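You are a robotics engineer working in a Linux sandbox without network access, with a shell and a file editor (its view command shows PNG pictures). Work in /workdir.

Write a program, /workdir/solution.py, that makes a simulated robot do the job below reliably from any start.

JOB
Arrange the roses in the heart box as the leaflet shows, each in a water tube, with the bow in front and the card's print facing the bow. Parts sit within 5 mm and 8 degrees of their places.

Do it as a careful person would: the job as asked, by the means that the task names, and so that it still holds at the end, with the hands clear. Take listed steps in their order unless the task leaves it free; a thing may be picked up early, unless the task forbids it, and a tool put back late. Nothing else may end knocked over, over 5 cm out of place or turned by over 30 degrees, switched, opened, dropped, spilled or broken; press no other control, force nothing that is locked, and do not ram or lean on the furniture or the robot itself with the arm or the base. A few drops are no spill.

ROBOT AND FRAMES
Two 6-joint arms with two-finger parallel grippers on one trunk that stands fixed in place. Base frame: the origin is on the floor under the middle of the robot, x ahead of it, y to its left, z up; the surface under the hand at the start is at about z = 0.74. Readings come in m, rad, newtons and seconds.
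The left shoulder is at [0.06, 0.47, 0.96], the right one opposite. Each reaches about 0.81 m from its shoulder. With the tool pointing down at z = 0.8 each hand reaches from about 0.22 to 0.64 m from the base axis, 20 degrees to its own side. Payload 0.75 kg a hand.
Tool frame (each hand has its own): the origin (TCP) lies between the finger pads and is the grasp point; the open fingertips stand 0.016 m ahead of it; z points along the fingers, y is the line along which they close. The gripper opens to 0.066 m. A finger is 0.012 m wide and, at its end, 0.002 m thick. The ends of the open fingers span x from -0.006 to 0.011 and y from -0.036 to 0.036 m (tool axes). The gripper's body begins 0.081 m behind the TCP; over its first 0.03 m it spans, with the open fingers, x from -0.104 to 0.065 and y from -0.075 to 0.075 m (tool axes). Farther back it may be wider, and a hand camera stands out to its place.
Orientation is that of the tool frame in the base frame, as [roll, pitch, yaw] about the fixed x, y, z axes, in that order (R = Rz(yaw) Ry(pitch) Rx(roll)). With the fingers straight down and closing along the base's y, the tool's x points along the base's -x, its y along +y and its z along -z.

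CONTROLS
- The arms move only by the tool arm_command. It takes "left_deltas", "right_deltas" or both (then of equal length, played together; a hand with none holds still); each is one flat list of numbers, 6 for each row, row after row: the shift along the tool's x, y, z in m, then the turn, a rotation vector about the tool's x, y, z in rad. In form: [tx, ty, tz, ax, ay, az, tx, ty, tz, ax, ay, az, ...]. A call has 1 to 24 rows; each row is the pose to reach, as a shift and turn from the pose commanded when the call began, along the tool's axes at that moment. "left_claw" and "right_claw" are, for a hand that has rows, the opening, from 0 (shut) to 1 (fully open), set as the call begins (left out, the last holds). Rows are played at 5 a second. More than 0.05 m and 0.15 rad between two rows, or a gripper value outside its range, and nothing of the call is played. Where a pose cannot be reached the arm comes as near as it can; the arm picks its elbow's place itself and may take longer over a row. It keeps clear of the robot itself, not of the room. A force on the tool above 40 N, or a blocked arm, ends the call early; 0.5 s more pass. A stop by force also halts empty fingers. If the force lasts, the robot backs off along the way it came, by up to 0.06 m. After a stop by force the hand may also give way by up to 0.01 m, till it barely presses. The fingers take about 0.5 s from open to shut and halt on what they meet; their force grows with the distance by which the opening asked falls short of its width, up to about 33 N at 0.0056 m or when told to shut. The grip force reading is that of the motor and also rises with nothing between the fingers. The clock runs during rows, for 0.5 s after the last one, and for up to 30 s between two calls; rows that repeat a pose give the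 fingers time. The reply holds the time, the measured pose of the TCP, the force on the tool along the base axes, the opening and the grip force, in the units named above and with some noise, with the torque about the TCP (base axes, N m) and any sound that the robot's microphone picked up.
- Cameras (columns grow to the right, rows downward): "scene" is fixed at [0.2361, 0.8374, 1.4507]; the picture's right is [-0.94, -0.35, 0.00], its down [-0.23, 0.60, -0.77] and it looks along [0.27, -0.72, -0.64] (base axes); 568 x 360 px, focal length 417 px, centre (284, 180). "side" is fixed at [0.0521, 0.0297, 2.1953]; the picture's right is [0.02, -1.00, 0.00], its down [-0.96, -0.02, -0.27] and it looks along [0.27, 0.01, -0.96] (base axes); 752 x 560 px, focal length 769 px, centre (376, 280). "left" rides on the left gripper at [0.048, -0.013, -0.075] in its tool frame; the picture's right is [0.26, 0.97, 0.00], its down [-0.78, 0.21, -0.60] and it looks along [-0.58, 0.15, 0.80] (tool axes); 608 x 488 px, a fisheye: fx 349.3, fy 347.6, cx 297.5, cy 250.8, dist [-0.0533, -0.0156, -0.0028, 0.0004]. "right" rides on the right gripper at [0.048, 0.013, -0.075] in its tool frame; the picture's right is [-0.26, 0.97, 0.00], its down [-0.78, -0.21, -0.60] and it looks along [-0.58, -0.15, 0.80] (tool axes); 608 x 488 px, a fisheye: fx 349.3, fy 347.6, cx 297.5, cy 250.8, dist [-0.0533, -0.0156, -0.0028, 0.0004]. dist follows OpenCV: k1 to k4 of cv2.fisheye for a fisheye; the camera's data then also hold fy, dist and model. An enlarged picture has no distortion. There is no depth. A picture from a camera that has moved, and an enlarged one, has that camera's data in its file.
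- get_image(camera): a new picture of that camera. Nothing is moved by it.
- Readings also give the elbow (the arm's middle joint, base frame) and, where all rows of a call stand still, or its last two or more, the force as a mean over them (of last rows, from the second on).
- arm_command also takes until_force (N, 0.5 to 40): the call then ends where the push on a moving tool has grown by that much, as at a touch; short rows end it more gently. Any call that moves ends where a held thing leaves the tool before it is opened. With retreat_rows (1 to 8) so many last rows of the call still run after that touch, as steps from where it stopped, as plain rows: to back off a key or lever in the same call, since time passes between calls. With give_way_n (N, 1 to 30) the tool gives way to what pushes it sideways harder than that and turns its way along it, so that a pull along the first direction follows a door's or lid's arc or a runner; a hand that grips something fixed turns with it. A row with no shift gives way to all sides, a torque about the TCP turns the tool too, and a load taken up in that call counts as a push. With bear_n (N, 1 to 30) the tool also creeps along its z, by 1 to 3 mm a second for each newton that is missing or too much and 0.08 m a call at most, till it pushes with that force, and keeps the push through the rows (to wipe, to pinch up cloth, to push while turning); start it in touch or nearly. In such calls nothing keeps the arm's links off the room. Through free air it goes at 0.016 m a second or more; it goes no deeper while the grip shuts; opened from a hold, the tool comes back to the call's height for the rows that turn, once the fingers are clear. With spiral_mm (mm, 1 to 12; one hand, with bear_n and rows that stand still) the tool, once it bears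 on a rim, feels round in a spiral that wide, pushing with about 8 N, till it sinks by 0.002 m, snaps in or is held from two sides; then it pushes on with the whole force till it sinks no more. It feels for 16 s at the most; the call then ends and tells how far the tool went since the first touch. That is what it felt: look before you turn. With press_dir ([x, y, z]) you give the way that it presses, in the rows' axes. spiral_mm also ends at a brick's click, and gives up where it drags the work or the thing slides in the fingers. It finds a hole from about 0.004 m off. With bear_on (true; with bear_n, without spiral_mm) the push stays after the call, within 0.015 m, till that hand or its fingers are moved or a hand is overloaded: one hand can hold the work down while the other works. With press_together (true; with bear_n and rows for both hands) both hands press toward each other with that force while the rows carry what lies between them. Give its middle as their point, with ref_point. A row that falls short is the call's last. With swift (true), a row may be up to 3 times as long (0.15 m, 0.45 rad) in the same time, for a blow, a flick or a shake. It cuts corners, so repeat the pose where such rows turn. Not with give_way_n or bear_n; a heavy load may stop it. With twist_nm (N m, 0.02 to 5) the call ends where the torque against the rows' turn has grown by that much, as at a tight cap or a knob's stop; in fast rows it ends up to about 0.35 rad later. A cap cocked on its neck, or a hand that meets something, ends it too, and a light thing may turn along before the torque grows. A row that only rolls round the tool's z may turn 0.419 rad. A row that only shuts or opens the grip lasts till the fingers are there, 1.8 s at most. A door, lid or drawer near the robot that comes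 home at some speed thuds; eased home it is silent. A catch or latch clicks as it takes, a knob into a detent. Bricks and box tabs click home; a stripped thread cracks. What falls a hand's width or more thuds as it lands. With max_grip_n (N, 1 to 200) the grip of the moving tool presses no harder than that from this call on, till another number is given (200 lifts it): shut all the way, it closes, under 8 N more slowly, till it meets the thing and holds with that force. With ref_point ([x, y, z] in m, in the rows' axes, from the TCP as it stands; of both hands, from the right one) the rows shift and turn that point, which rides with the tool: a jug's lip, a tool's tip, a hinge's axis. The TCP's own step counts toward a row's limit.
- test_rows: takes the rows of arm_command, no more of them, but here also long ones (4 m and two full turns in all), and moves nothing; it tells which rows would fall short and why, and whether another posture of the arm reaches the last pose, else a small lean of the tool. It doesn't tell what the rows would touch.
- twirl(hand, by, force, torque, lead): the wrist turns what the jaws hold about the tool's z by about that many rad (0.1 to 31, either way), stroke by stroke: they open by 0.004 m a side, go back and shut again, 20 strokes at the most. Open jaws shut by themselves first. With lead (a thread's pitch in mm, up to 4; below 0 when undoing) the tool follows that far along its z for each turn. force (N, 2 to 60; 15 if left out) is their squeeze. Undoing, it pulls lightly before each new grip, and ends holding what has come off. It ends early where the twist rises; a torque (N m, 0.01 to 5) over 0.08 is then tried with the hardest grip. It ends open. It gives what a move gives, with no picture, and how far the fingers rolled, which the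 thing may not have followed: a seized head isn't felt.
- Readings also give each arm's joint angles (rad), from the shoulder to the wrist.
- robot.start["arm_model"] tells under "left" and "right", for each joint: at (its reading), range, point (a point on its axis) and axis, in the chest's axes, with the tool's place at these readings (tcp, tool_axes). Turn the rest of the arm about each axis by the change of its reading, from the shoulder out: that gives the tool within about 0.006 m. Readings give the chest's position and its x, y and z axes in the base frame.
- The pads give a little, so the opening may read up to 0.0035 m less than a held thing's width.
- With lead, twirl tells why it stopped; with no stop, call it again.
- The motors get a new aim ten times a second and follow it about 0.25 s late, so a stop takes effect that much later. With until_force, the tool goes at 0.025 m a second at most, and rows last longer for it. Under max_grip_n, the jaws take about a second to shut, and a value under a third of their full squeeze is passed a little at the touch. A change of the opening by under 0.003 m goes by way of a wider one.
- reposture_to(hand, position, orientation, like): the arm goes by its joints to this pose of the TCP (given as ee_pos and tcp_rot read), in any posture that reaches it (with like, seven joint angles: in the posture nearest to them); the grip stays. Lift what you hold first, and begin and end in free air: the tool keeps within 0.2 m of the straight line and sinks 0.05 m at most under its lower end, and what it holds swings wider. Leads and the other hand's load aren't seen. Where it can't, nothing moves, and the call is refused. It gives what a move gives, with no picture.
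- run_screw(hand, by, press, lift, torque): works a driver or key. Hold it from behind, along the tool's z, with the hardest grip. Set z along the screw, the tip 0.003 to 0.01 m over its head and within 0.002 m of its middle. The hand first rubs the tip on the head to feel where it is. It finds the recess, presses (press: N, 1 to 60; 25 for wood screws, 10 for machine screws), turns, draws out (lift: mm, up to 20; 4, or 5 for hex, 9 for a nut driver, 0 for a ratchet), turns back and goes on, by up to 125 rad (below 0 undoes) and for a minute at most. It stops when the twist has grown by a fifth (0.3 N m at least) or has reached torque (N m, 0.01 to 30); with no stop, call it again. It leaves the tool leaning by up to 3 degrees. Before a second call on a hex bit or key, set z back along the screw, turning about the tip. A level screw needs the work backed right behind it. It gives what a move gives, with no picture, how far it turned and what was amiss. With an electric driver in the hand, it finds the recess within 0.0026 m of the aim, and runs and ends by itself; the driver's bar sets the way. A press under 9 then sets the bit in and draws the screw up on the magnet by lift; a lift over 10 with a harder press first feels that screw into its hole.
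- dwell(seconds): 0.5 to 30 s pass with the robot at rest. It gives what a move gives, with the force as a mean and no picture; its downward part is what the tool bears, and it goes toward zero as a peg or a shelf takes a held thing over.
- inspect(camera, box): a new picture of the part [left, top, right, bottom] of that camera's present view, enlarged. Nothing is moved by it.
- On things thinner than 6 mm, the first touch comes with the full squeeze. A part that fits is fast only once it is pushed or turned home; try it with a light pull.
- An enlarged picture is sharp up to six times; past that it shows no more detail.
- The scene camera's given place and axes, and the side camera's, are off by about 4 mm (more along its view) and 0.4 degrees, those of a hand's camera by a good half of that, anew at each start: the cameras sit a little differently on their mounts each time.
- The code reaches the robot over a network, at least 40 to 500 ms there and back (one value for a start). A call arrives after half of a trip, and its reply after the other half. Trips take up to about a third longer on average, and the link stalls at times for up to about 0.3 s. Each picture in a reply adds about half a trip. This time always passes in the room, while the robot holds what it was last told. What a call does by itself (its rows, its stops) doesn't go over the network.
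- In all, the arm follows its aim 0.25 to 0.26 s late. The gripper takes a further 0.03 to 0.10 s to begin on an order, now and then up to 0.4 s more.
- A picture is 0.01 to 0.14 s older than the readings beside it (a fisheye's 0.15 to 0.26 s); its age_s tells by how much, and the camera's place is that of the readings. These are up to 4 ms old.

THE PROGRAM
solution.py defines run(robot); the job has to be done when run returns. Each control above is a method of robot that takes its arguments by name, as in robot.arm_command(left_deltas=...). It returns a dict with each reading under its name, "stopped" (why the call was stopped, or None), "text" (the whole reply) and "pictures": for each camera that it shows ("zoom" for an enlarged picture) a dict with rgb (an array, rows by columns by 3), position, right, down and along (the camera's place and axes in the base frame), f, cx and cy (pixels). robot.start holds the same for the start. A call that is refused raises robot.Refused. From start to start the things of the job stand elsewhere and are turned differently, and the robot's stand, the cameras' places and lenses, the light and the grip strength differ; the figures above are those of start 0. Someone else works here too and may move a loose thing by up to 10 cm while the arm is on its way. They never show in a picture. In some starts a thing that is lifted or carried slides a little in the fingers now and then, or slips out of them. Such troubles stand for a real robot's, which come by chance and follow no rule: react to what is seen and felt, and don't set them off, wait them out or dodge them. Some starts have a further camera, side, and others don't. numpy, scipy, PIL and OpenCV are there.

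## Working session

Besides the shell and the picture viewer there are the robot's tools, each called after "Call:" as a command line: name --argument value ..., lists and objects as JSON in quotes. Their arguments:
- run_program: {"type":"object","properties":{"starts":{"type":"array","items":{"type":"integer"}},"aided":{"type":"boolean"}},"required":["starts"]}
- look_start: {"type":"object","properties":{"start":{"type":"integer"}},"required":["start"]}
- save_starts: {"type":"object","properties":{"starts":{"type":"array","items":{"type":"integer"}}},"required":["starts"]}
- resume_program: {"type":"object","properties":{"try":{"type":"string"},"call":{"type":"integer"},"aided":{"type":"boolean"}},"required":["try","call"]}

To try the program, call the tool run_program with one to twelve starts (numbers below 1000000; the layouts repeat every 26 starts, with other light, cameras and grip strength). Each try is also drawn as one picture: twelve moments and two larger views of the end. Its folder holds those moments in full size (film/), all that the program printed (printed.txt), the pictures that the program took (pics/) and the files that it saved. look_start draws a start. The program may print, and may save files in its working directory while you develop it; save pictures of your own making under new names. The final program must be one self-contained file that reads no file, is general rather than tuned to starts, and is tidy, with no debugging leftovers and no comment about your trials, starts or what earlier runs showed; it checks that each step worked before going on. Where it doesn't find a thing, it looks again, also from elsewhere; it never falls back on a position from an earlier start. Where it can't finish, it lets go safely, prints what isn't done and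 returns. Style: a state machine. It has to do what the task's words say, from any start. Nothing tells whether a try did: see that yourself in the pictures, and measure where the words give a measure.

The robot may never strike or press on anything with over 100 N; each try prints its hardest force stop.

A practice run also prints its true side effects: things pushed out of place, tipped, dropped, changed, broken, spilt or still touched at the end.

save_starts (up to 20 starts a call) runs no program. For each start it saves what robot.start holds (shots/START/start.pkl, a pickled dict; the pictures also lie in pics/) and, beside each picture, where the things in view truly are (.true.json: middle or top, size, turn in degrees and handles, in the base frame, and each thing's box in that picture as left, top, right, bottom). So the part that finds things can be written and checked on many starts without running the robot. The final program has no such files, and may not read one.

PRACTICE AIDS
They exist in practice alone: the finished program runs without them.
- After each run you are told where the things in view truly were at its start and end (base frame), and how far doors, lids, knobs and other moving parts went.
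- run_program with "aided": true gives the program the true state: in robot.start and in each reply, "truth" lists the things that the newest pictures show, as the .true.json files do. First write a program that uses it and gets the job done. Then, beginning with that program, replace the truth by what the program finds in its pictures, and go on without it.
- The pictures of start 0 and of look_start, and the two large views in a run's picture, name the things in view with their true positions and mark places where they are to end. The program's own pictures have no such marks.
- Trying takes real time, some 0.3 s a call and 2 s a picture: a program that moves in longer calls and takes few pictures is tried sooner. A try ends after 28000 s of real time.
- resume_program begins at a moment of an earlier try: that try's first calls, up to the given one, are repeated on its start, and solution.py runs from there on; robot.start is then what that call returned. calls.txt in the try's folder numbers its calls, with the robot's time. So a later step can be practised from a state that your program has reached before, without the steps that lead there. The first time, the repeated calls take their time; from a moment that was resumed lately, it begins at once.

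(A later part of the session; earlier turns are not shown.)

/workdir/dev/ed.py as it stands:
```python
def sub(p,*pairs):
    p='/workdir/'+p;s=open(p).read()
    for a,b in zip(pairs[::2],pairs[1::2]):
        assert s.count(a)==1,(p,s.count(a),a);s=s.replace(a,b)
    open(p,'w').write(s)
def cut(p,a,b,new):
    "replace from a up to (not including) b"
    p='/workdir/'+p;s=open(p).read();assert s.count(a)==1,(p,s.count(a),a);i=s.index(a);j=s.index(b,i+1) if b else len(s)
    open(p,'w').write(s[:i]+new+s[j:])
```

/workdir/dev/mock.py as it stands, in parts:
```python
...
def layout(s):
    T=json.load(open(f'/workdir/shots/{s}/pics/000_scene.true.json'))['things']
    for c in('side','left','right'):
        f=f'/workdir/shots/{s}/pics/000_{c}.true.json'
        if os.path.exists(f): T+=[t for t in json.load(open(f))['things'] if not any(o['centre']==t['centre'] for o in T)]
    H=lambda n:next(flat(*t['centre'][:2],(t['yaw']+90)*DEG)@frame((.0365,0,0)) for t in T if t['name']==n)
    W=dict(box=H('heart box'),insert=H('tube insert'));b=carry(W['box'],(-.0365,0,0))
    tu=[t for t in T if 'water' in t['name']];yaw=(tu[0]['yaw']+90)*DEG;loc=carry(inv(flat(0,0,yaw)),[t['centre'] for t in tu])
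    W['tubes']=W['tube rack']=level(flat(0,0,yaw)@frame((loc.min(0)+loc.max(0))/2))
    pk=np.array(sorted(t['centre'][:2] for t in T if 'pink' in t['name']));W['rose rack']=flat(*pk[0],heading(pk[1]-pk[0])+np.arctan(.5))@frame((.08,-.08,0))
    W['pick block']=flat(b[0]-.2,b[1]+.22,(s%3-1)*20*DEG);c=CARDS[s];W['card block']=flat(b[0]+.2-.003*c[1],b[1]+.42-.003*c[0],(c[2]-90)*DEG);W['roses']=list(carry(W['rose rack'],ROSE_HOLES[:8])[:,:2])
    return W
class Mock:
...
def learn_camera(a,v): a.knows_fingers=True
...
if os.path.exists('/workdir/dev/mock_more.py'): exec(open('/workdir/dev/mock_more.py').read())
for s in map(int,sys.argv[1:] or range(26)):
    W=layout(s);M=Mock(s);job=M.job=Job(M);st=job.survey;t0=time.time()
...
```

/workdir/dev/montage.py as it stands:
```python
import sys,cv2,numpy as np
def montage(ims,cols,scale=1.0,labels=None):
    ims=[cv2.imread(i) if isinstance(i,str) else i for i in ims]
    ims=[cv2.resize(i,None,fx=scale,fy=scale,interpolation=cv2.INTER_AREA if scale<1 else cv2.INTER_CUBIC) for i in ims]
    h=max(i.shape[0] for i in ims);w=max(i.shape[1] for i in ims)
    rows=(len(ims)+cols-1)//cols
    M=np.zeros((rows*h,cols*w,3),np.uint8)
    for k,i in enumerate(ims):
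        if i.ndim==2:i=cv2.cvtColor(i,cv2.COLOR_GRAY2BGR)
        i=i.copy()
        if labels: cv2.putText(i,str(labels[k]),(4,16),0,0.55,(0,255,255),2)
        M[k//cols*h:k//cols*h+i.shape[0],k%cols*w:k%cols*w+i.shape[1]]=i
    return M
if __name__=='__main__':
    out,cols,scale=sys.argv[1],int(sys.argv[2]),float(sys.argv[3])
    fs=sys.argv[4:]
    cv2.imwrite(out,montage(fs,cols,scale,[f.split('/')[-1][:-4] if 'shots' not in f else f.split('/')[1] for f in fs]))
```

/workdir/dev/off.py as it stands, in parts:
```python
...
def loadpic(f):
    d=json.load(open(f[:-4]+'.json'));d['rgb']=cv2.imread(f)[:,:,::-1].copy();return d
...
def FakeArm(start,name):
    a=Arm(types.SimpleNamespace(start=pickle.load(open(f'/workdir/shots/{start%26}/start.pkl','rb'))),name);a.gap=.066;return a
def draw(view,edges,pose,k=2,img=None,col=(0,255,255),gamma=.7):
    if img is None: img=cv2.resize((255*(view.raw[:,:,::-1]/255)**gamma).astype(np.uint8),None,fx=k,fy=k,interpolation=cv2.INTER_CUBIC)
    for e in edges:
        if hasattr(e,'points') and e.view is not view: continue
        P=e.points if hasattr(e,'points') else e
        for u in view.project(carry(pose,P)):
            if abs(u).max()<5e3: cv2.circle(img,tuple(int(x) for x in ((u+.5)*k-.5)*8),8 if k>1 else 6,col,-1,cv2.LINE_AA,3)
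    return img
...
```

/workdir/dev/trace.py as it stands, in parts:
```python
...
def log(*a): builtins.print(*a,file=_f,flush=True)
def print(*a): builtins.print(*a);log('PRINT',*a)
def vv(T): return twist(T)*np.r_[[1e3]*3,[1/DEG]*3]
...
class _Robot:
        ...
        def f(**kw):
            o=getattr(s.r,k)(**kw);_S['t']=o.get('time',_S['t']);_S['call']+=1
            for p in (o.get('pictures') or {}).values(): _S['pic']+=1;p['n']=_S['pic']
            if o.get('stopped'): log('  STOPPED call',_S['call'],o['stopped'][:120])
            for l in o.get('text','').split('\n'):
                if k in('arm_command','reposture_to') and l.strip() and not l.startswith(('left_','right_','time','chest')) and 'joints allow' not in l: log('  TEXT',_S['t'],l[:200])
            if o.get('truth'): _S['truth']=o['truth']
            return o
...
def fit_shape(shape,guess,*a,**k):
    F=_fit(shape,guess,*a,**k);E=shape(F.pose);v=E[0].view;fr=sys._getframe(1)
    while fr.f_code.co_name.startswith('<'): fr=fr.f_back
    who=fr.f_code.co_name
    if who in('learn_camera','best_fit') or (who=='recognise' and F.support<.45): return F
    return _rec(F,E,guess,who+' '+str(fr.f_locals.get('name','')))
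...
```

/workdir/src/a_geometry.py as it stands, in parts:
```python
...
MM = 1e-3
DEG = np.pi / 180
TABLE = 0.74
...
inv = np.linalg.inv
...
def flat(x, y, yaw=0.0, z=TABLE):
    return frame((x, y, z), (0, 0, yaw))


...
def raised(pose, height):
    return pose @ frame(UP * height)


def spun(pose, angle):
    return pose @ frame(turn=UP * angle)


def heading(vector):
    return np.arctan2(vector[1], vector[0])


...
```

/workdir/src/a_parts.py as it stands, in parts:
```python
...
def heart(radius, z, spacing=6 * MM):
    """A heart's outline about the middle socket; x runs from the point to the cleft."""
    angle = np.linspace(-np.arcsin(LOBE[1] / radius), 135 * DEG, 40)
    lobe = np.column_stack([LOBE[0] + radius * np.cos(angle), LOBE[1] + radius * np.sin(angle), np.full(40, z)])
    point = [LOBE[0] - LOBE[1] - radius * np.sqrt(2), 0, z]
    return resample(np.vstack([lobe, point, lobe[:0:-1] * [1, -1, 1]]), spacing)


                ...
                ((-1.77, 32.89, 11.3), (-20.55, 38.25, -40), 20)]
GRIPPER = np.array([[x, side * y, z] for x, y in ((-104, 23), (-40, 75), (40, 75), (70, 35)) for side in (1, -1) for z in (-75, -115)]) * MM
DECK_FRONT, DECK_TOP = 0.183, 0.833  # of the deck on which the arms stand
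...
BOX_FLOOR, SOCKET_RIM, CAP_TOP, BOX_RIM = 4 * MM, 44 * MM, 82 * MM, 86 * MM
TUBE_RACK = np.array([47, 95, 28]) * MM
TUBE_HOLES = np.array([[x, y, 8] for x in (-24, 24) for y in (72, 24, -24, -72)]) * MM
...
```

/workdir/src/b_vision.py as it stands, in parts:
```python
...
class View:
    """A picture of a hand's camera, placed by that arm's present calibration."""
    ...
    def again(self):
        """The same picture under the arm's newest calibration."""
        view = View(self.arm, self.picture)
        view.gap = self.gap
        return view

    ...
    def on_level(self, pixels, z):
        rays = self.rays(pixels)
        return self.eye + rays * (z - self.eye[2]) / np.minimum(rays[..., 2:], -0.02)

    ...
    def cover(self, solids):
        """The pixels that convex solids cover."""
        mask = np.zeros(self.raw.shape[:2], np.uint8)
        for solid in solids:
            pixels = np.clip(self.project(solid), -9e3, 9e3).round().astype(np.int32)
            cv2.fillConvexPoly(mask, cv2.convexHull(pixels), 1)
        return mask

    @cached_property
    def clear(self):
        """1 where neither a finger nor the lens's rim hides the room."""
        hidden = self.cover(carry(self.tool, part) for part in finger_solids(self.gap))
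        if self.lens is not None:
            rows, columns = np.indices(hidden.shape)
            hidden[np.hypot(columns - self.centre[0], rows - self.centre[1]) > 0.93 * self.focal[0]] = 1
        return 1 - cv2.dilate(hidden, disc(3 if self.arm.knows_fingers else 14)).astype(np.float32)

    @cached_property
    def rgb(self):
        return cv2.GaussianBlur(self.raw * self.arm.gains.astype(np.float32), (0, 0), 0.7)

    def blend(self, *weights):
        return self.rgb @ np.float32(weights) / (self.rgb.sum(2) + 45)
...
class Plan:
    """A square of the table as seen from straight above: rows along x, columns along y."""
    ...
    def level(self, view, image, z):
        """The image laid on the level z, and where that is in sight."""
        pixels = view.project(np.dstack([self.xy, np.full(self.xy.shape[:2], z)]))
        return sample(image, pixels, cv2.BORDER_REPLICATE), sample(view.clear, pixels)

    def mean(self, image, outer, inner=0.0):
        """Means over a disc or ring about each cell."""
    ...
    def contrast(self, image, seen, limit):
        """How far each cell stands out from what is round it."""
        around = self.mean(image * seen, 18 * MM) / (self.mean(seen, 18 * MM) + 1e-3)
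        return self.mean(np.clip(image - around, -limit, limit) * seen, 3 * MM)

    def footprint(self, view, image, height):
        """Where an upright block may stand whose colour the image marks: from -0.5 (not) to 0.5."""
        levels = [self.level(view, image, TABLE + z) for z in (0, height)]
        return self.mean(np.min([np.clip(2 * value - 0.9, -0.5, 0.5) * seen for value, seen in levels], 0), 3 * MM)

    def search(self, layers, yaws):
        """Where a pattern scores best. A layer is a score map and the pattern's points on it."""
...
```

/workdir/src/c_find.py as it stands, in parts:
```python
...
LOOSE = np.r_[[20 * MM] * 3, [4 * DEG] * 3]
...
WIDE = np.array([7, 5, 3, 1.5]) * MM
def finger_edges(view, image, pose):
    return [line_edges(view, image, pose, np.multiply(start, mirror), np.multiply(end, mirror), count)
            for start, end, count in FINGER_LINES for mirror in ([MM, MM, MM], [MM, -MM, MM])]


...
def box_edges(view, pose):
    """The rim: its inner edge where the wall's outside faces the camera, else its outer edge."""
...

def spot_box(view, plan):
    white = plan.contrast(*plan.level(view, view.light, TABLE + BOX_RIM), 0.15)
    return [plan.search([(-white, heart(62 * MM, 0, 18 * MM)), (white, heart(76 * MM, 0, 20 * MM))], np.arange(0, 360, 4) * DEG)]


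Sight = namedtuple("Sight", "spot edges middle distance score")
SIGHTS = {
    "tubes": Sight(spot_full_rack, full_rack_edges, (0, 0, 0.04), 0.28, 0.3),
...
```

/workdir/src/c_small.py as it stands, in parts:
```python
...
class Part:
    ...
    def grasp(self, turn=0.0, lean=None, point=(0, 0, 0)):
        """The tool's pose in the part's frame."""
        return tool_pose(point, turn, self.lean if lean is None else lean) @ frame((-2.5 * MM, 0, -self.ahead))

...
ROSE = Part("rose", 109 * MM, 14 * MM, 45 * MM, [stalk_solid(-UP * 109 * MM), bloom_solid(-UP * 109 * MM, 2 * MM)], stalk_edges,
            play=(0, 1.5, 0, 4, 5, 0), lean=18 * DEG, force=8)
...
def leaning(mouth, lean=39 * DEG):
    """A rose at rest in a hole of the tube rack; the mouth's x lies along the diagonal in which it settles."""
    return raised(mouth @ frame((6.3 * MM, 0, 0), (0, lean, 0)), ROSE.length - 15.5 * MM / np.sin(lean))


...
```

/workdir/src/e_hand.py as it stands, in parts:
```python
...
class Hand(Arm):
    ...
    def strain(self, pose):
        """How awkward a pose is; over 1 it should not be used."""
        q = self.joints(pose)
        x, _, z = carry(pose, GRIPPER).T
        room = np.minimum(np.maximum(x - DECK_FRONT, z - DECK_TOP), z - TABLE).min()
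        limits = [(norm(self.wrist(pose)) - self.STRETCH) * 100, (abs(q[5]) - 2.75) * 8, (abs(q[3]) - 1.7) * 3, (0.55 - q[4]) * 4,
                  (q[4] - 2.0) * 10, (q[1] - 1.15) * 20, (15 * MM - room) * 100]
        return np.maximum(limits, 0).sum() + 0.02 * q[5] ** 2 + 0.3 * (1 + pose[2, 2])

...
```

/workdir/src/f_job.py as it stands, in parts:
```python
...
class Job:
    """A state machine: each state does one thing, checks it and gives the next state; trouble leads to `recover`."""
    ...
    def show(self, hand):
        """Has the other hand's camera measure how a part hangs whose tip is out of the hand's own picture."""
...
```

```bash
cd /workdir; python3 - <<'E'
exec(open('/workdir/dev/ed.py').read())
cut('src/a_parts.py','GRIPPER =','DECK_FRONT','GRIPPER = np.array(list(product((-104, 65), (-75, 75), (-81, -111)))) * MM\n')
sub('src/e_hand.py','(15 * MM - room) * 100','(20 * MM - room) * 100')
E
cat > dev/t42.py <<'E'
src=open('/workdir/dev/mock.py').read();exec(src[:src.index('for s in map(int')])
for s in range(26):
    W=layout(s);M=Mock(s);job=M.job=Job(M);L,R=job.left,job.right;out=[]
    for gl in(18,26,40):
        plans=[]
        for k,hole in enumerate(TUBE_HOLES):
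            for ang in(-135,-45,45,135):
                mouth=W['tube rack']@flat(*hole[:2],ang*DEG,TUBE_RACK[2]);rose=leaning(mouth);g=ROSE.grasp(lean=gl*DEG)
                tk=min((max(L.strain(raised(spun(rose,t*DEG),h)@ROSE.grasp()) for h in(0,.035)),t) for t in range(-90,91,30))
                if tk[0]>2: continue
                gv=min((max(R.strain(raised(spun(leaning(mouth,37*DEG),t*DEG),h)@g) for h in(0,.04)),t) for t in range(-180,180,30))
                plans.append((round(tk[0]+gv[0],2),k,ang,tk[1],gv[1],round(rose[0,3],2)))
        out.append('%.2f h%d %4d L%3d R%4d x%.2f'%min(plans))
    print(s,W['tube rack'][:2,3],' | '.join(out))
E
python3 dev/t42.py; python3 dev/montage.py out/a.png 3 0.7 $(ls runs/018_start117/pics/*_left.png | sed -n 2,7p)
```

```text
0 [0.36 0.03] 0.17 h0 -135 L 30 R -30 x0.29 | 0.17 h2  135 L  0 R -30 x0.29 | 0.17 h2  135 L  0 R -30 x0.29
1 [0.35 0.08] 0.07 h0  -45 L  0 R  60 x0.37 | 0.08 h0  -45 L  0 R  60 x0.37 | 0.15 h0  -45 L  0 R  60 x0.37
2 [0.28 0.12] 0.07 h1  -45 L  0 R  60 x0.30 | 0.07 h1  -45 L  0 R  30 x0.30 | 0.08 h5  -45 L  0 R  30 x0.35
3 [0.35 0.08] 0.09 h0  -45 L  0 R  90 x0.36 | 0.07 h0  -45 L  0 R  60 x0.36 | 0.09 h0  -45 L  0 R  60 x0.36
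4 [0.34 0.12] 0.07 h1  -45 L  0 R  60 x0.36 | 0.07 h1  -45 L  0 R  60 x0.36 | 0.08 h1  -45 L  0 R  30 x0.36
5 [0.37 0.08] 0.15 h0 -135 L 30 R -60 x0.30 | 0.07 h0  -45 L  0 R  60 x0.39 | 0.09 h0  -45 L  0 R  60 x0.39
6 [0.3  0.14] 0.07 h1  -45 L  0 R  60 x0.32 | 0.07 h1  -45 L  0 R  30 x0.32 | 0.09 h1  -45 L  0 R  30 x0.32
7 [0.35 0.03] 0.17 h0 -135 L 30 R -30 x0.28 | 0.16 h3  135 L  0 R -30 x0.28 | 0.05 h3   45 L-30 R   0 x0.37
8 [0.37 0.18] 0.14 h0 -135 L 30 R -90 x0.30 | 0.07 h2  -45 L  0 R  60 x0.39 | 0.09 h2  -45 L  0 R  60 x0.39
9 [0.25 0.03] 0.07 h0  -45 L  0 R  60 x0.26 | 0.06 h3   45 L-30 R   0 x0.26 | 0.05 h2   45 L-30 R   0 x0.26
10 [0.28 0.07] 0.07 h0  -45 L  0 R  60 x0.30 | 0.08 h0  -45 L  0 R  60 x0.30 | 0.04 h3   45 L-30 R   0 x0.30
11 [0.38 0.03] 0.17 h0 -135 L 30 R -30 x0.32 | 0.17 h0 -135 L 30 R -30 x0.32 | 0.18 h0 -135 L 30 R -30 x0.32
12 [0.41 0.13] 0.15 h0 -135 L 30 R -60 x0.34 | 0.17 h1 -135 L 30 R -60 x0.34 | 0.14 h0  -45 L  0 R  90 x0.43
13 [0.34 0.03] 0.17 h0 -135 L 30 R -30 x0.27 | 0.16 h2  135 L  0 R -30 x0.28 | 0.05 h3   45 L-30 R   0 x0.36
14 [0.31 0.03] 0.14 h0 -135 L 30 R -30 x0.25 | 0.15 h0 -135 L 30 R -30 x0.25 | 0.05 h3   45 L-30 R   0 x0.33
15 [0.31 0.03] 0.13 h0 -135 L 30 R -30 x0.25 | 0.14 h0 -135 L 30 R -30 x0.25 | 0.04 h7   45 L-30 R   0 x0.37
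16 [ 0.25 -0.02] 0.07 h3   45 L-30 R   0 x0.27 | 0.05 h2   45 L-30 R   0 x0.27 | 0.05 h1   45 L-30 R   0 x0.28
17 [0.41 0.07] 0.16 h0 -135 L 30 R -60 x0.35 | 0.17 h0 -135 L 30 R -30 x0.35 | 0.19 h1 -135 L 30 R -30 x0.35
18 [0.31 0.12] 0.07 h1  -45 L  0 R  60 x0.33 | 0.07 h1  -45 L  0 R  30 x0.33 | 0.08 h1  -45 L  0 R  30 x0.33
19 [ 0.25 -0.02] 0.07 h0  -45 L-30 R  30 x0.26 | 0.06 h2   45 L-30 R   0 x0.26 | 0.05 h1   45 L-30 R   0 x0.26
20 [ 0.31 -0.03] 0.14 h3  135 L 30 R -30 x0.25 | 0.06 h3   45 L-60 R   0 x0.33 | 0.05 h2   45 L-30 R   0 x0.33
21 [0.32 0.08] 0.07 h0  -45 L  0 R  60 x0.33 | 0.07 h0  -45 L  0 R  30 x0.33 | 0.09 h0  -45 L  0 R  30 x0.33
22 [0.36 0.13] 0.09 h1  -45 L  0 R  90 x0.38 | 0.07 h1  -45 L  0 R  60 x0.38 | 0.09 h1  -45 L  0 R  60 x0.38
23 [0.31 0.03] 0.15 h0 -135 L 30 R -30 x0.25 | 0.16 h0 -135 L 30 R -30 x0.25 | 0.05 h3   45 L-30 R   0 x0.33
24 [ 0.28 -0.02] 0.07 h3   45 L-30 R   0 x0.30 | 0.06 h2   45 L-30 R  30 x0.30 | 0.05 h1   45 L-30 R   0 x0.30
25 [0.25 0.08] 0.07 h0  -45 L  0 R  60 x0.26 | 0.06 h5  -45 L  0 R  30 x0.32 | 0.05 h3   45 L-30 R   0 x0.27
```

View /workdir/out/a.png

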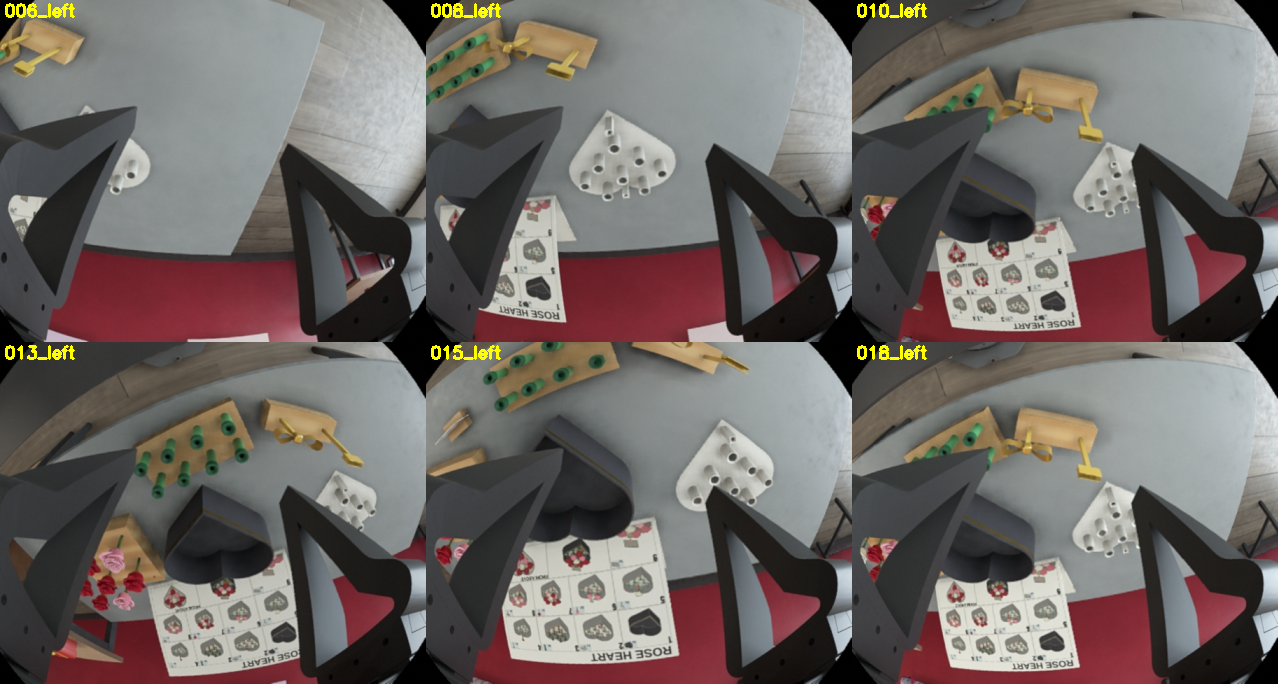

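```bash
cd /workdir; cat > dev/t43.py <<'E'
exec(open('/workdir/dev/off.py').read())
def sweepviews(d,name='left'):
    fs=sorted(glob.glob(d+f'/pics/*_{name}.png'));a=FakeArm(0,name);a.gap=.066
    vs=[View(a,loadpic(f)) for f in fs[1:6]];s=learn_camera(a,vs);return [v.again() for v in vs],s,a
if __name__=='__main__':
  for d in sorted(sum((glob.glob(f'/workdir/runs/{x}*') for x in sys.argv[1:]),[])):
    vs,s,a=sweepviews(d);o=[]
    for v in vs:
        sc,g=spot_box(v,Plan(v.on_level(v.centre*[1,.7],TABLE),.27,.003))[0];f=fit_shape(lambda p:box_edges(v,p),g,LOOSE,WIDE)
        o.append('%.3f %.2f n%3d (%.2f %.2f %4.0f)'%(sc,f.support,f.count,*g[:2,3],heading(g[:,0])/DEG))
    print(d[-12:],'%.2f'%s,' | '.join(o[1:]))
E
python3 dev/t43.py 018
```

```text
018_start108 1.00 0.048 0.85 n 67 (0.60 0.11   40) | 0.084 0.94 n171 (0.56 0.10    4) | 0.044 0.75 n121 (0.56 0.10    4) | 0.095 0.76 n171 (0.57 0.10    4)
018_start109 1.00 0.038 0.95 n 44 (0.58 0.08   -8) | 0.089 0.91 n172 (0.58 0.08    8) | 0.039 0.25 n124 (0.32 -0.07   44) | 0.088 0.93 n164 (0.59 0.08    0)
018_start110 1.00 0.056 0.96 n 76 (0.57 0.14   -4) | 0.066 0.97 n171 (0.57 0.14    4) | 0.040 0.42 n129 (0.49 0.15   -4) | 0.064 0.94 n150 (0.57 0.14    0)
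018_start111 1.00 0.049 1.00 n 71 (0.65 0.08    4) | 0.054 0.94 n171 (0.64 0.07    4) | 0.051 0.57 n128 (0.57 0.10    4) | 0.082 0.96 n170 (0.64 0.07    0)
018_start113 1.00 0.035 0.36 n120 (0.46 0.18 -128) | 0.068 0.98 n102 (0.48 0.04    8) | 0.077 0.85 n126 (0.47 0.04    8) | 0.097 0.92 n137 (0.48 0.03    8)
018_start117 0.99 0.037 0.23 n172 (0.63 0.30  140) | 0.042 0.65 n108 (0.53 0.03   -4) | 0.065 0.42 n171 (0.47 0.03 -132) | 0.056 0.87 n114 (0.55 0.00    0)
018_start118 1.00 0.032 0.41 n116 (0.52 0.24  132) | 0.068 0.99 n108 (0.55 0.01    4) | 0.082 0.94 n171 (0.55 0.00    0) | 0.089 0.94 n122 (0.55 0.01    0)
018_start119 0.99 0.034 0.16 n106 (0.32 0.18  180) | 0.069 0.98 n111 (0.55 0.02   -8) | 0.053 0.86 n170 (0.56 0.02   -4) | 0.088 0.95 n126 (0.54 0.03   -4)
018_start121 1.00 0.073 1.00 n 90 (0.64 0.13   -8) | 0.047 0.39 n173 (0.62 0.11 -100) | 0.049 0.31 n174 (0.44 0.05  -44) | 0.082 0.96 n160 (0.65 0.13   -8)
018_start122 1.00 0.058 0.92 n 83 (0.55 0.14    0) | 0.076 0.96 n171 (0.54 0.14   -4) | 0.042 0.38 n132 (0.46 0.16    0) | 0.079 0.90 n154 (0.54 0.14   -4)
018_start124 0.77 0.029 0.20 n130 (0.44 0.21   52) | 0.081 0.99 n110 (0.56 0.03    0) | 0.049 0.96 n171 (0.56 0.03    4) | 0.091 0.97 n124 (0.55 0.03    0)
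018_start125 0.74 0.039 0.41 n139 (0.70 0.22  -44) | 0.070 0.96 n122 (0.53 0.06    8) | 0.068 0.89 n157 (0.52 0.06    4) | 0.084 0.83 n131 (0.53 0.06    4)
```

```bash
cd /workdir; python3 - <<'E'
exec(open('/workdir/dev/ed.py').read())
sub('src/b_vision.py','''    @cached_property
    def green(self):''','''    @cached_property
    def dark(self):
        value = np.log(self.rgb.max(2) + 20)
        return np.clip((np.median(value[self.clear > 0]) - value) / 0.55, 0, 1)

    @cached_property
    def green(self):''')
cut('src/c_find.py','def spot_box','Sight = ','''def spot_box(view, plan):
    white = 3 * plan.contrast(*plan.level(view, view.light, TABLE + BOX_RIM), 0.15) - plan.footprint(view, view.dark, BOX_RIM)
    layers = [(-white, heart(62 * MM, 0, 18 * MM)), (white, heart(78 * MM, 0, 20 * MM))]
    return [plan.search(layers, np.arange(first, first + 120, 4) * DEG) for first in (-60, 60, 180)]


''')
sub('dev/t43.py','sc,g=spot_box(v,Plan(v.on_level(v.centre*[1,.7],TABLE),.27,.003))[0]','sc,g=max(spot_box(v,Plan(v.on_level(v.centre*[1,.7],TABLE),.27,.003)),key=lambda x:x[0])')
E
python3 dev/t43.py 018 017; cat > dev/t44.py <<'E'
src=open('/workdir/dev/t43.py').read();exec(src[:src.index('if __name__')])
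ims=[]
for d in('018_start124','018_start125'):
    vs,s,a=sweepviews('/workdir/runs/'+d);v=vs[0];print(s,vv(inv(a.given_mount)@a.mount))
    st=np.array([x.colour for x in vs]);m=st.mean(0).mean(2);sd=st.std(0).sum(2)
    for im in((m-3.5)/2,sd/1.5):
        im=cv2.resize(np.dstack([np.clip(im*255,0,255).astype('u1')]*3),None,fx=2,fy=2)
        ims.append(draw(v,finger_edges(v,0,v.tool),v.tool,2,im)[200:900])
show(ims,2,760)
E
python3 dev/t44.py; grep -H "zero" runs/018_*/log.txt | sed 's/.*start//; s/array//g; s/  */ /g'
```

```text
/017_start11 0.99 0.162 0.53 n 55 (0.57 0.11   64) | 0.302 0.67 n171 (0.58 0.06    0) | 0.259 0.45 n156 (0.58 0.03  -92) | 0.525 0.88 n134 (0.60 0.05    0)
/017_start34 1.00 0.400 0.98 n104 (0.59 0.20    0) | 0.393 0.94 n171 (0.60 0.20    0) | 0.218 0.56 n 86 (0.55 0.18    8) | 0.437 0.88 n142 (0.59 0.20    0)
/017_start37 0.99 0.179 0.92 n 39 (0.56 0.09   84) | 0.329 0.68 n170 (0.57 0.05   -4) | 0.275 0.45 n154 (0.57 0.03  -92) | 0.525 0.95 n165 (0.60 0.05    0)
/017_start42 1.00 0.145 0.22 n142 (0.38 0.16  -60) | 0.246 0.83 n 56 (0.43 -0.01   76) | 0.624 0.96 n172 (0.47 -0.07   -8) | 0.336 0.90 n107 (0.48 -0.07   -8)
/017_start52 1.00 0.174 0.10 n 69 (0.28 0.17 -112) | 0.373 0.96 n118 (0.58 0.01    0) | 0.406 0.74 n170 (0.57 -0.00    4) | 0.488 0.95 n118 (0.57 0.02    0)
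/017_start54 1.00 0.339 0.62 n100 (0.51 0.18  112) | 0.546 0.97 n171 (0.54 0.14  -20) | 0.302 0.64 n 84 (0.50 0.13 -144) | 0.486 0.87 n150 (0.54 0.14  -16)
/017_start59 1.00 0.236 0.98 n 64 (0.64 0.08    8) | 0.323 0.84 n171 (0.64 0.08    4) | 0.268 0.46 n149 (0.63 0.07    4) | 0.513 0.97 n171 (0.64 0.08   -4)
/017_start64 0.99 0.362 0.98 n 95 (0.68 0.12  -16) | 0.235 0.38 n171 (0.66 0.08  -12) | 0.206 0.23 n 55 (0.10 0.21  136) | 0.375 0.70 n171 (0.70 0.13  -12)
018_start108 1.00 0.242 0.67 n 78 (0.52 0.14   92) | 0.572 0.94 n171 (0.55 0.11    4) | 0.351 0.74 n121 (0.55 0.11    4) | 0.543 0.76 n171 (0.57 0.10    4)
018_start109 1.00 0.208 0.69 n 50 (0.56 0.10  -48) | 0.530 0.91 n172 (0.58 0.08    8) | 0.315 0.85 n138 (0.57 0.08    4) | 0.600 0.93 n164 (0.59 0.08    4)
018_start110 1.00 0.299 0.72 n 88 (0.53 0.17  116) | 0.412 0.97 n171 (0.57 0.14    4) | 0.299 0.63 n112 (0.52 0.09 -104) | 0.452 0.94 n150 (0.56 0.14    0)
018_start111 1.00 0.264 1.00 n 71 (0.64 0.08    4) | 0.337 0.94 n171 (0.64 0.07    4) | 0.267 0.42 n144 (0.63 0.07    4) | 0.520 0.96 n170 (0.64 0.08   -4)
018_start113 1.00 0.218 0.24 n132 (0.40 0.14  -40) | 0.391 0.98 n102 (0.48 0.04   12) | 0.580 0.94 n138 (0.47 0.04    8) | 0.530 0.92 n137 (0.48 0.03    8)
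018_start117 0.99 0.129 0.20 n 94 (0.45 0.15   60) | 0.339 0.65 n108 (0.53 0.02   -4) | 0.468 0.41 n137 (0.47 0.03 -132) | 0.366 0.80 n119 (0.55 0.00   -4)
018_start118 1.00 0.126 0.21 n124 (0.41 0.15 -172) | 0.368 0.99 n108 (0.55 0.01    4) | 0.497 0.94 n171 (0.55 0.01    4) | 0.468 0.95 n122 (0.55 0.01    4)
018_start119 0.99 0.178 0.17 n157 (0.41 0.27   40) | 0.398 0.98 n111 (0.55 0.02   -8) | 0.334 0.57 n172 (0.56 0.02   -4) | 0.458 0.83 n125 (0.55 0.03   -4)
018_start121 1.00 0.396 1.00 n 88 (0.64 0.13   -4) | 0.319 0.85 n172 (0.64 0.12   -4) | 0.201 0.23 n169 (0.53 0.05 -132) | 0.461 0.96 n160 (0.65 0.13  -12)
018_start122 1.00 0.283 0.94 n 82 (0.54 0.14   -4) | 0.510 0.96 n171 (0.54 0.14   -4) | 0.324 0.69 n 98 (0.53 0.13    0) | 0.534 0.90 n154 (0.54 0.14    0)
018_start124 0.77 0.165 0.29 n120 (0.45 0.14  -44) | 0.440 0.99 n110 (0.56 0.03    0) | 0.387 0.96 n171 (0.56 0.03    0) | 0.461 0.98 n123 (0.55 0.03    0)
018_start125 0.74 0.145 0.43 n 49 (0.64 0.05   56) | 0.426 0.95 n123 (0.53 0.06    4) | 0.464 0.89 n157 (0.52 0.06    4) | 0.476 0.90 n133 (0.53 0.06    0)
0.76554143 [-2.76  1.25 -4.49 -0.   -0.   -0.  ]
0.7386364 [-2.05 -1.96  4.18 -0.   -0.   -0.  ]
108/log.txt: zero [([-1.4, 0.1, 0.1, 1.5, -1.2, -1. ]), ([-2. , -0.5, -0.5, 4.2, 4. , -1. ])] rms [0.5 0.9 0.7 0.5 1.9 0.5] 9
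109/log.txt: zero [([-0.9, 0.2, -0.3, 1.3, 0.7, -0.2]), ([-0.4, 0.1, 0.3, 0.4, 1.8, -1.5])] rms [0.4 0.7 0.6 0.9 1.7 0.2] 9
110/log.txt: zero [([ 0.9, 0.2, -0.4, -0.2, 2.4, -1.9]), ([ 0.1, 0.1, -0.2, 2.5, -1.8, -0.2])] rms [0.8 0.8 1.2 0.8 1.4 0.2] 9
111/log.txt: zero [([ 0.5, 0.1, 0. , -3.2, 1. , 5.1]), ([-0.7, -0.1, 0.1, 0.9, 2.9, -2.7])] rms [0.5 0.6 0.6 0.6 1.5 0.2] 9
113/log.txt: zero [([-1.3, 0.1, 0.1, 1. , -0.5, 2.2]), ([ 1.9, 0.1, -0.2, -3.4, 1.1, 0.5])] rms [1.1 0.8 0.7 0.9 3.6 0.8] 9
118/log.txt: zero [([ 0.2, -0. , 0.2, 0.1, 0.3, -0.1]), ([-0.1, -0.6, 0.2, 2.2, -1.4, -1.2])] rms [0.4 0.3 0.5 0.5 1.5 0.4] 9
119/log.txt: zero [([ 0.7, -0.2, 0.2, -3.8, 0.9, -2.1]), ([ 1. , -0.2, -0.1, -1.8, 1.6, -1.4])] rms [0.5 0.8 0.6 0.6 1.3 0.4] 9
121/log.txt: zero [([-0. , -0.5, 0.6, -2. , 0. , -1.2]), ([ 0.7, 0.3, -0.3, -1.4, 0.8, -0.1])] rms [1. 0.7 1.3 0.8 1.6 0.4] 9
122/log.txt: zero [([ 0.3, 0.3, -0.1, 0.1, 1.1, 0.8]), ([ 0.1, 0.1, -0.1, 0.5, -0.2, 1.4])] rms [0.2 0.9 0.8 1.2 1.5 0.2] 9
124/log.txt: zero [([ 0.9, -1.2, 0.9, -2.4, 0.2, 1.2]), ([ 1.1, -0.1, 0.1, -1.5, -1.2, -0.5])] rms [1.4 2.6 1.1 0.8 1.7 0.3] 9
125/log.txt: zero [([-1.4, -0.9, 0.4, 2.1, 0.8, -0.7]), ([ 0.5, -0. , -0.1, -1.1, 1.7, -0.6])] rms [1.2 4.3 3.1 1.2 1.7 0.2] 9
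```

```bash
cd /workdir && wc -l src/*.py && ls dev
```

```text
   86 src/a_geometry.py
   75 src/a_parts.py
  151 src/b_arm.py
  313 src/b_vision.py
  132 src/c_find.py
  161 src/c_small.py
   40 src/d_calibrate.py
  194 src/e_hand.py
  436 src/f_job.py
 1588 total
_resume.py
arm0.py
base0.py
e1.py
e2.py
ed.py
explib.py
fits.py
h1.py
h2.py
h3.py
kin0.py
lg.sh
lib0.py
mk.sh
mock.py
mockall.sh
montage.py
off.py
plot.py
resume.py
t1.py
t10.py
t11.py
t12.py
t13.py
t14.py
t15.py
t16.py
t17.py
t18.py
t19.py
t2.py
t20.py
t21.py
t22.py
t23.py
t24.py
t25.py
t26.py
t27.py
t28.py
t29.py
t3.py
t30.py
t31.py
t32.py
t33.py
t34.py
t35.py
t36.py
t37.py
t38.py
t39.py
t4.py
t40.py
t41.py
t42.py
t43.py
t44.py
t5.py
t6.py
t7.py
t8.py
t9.py
tr.sh
trace.py
```

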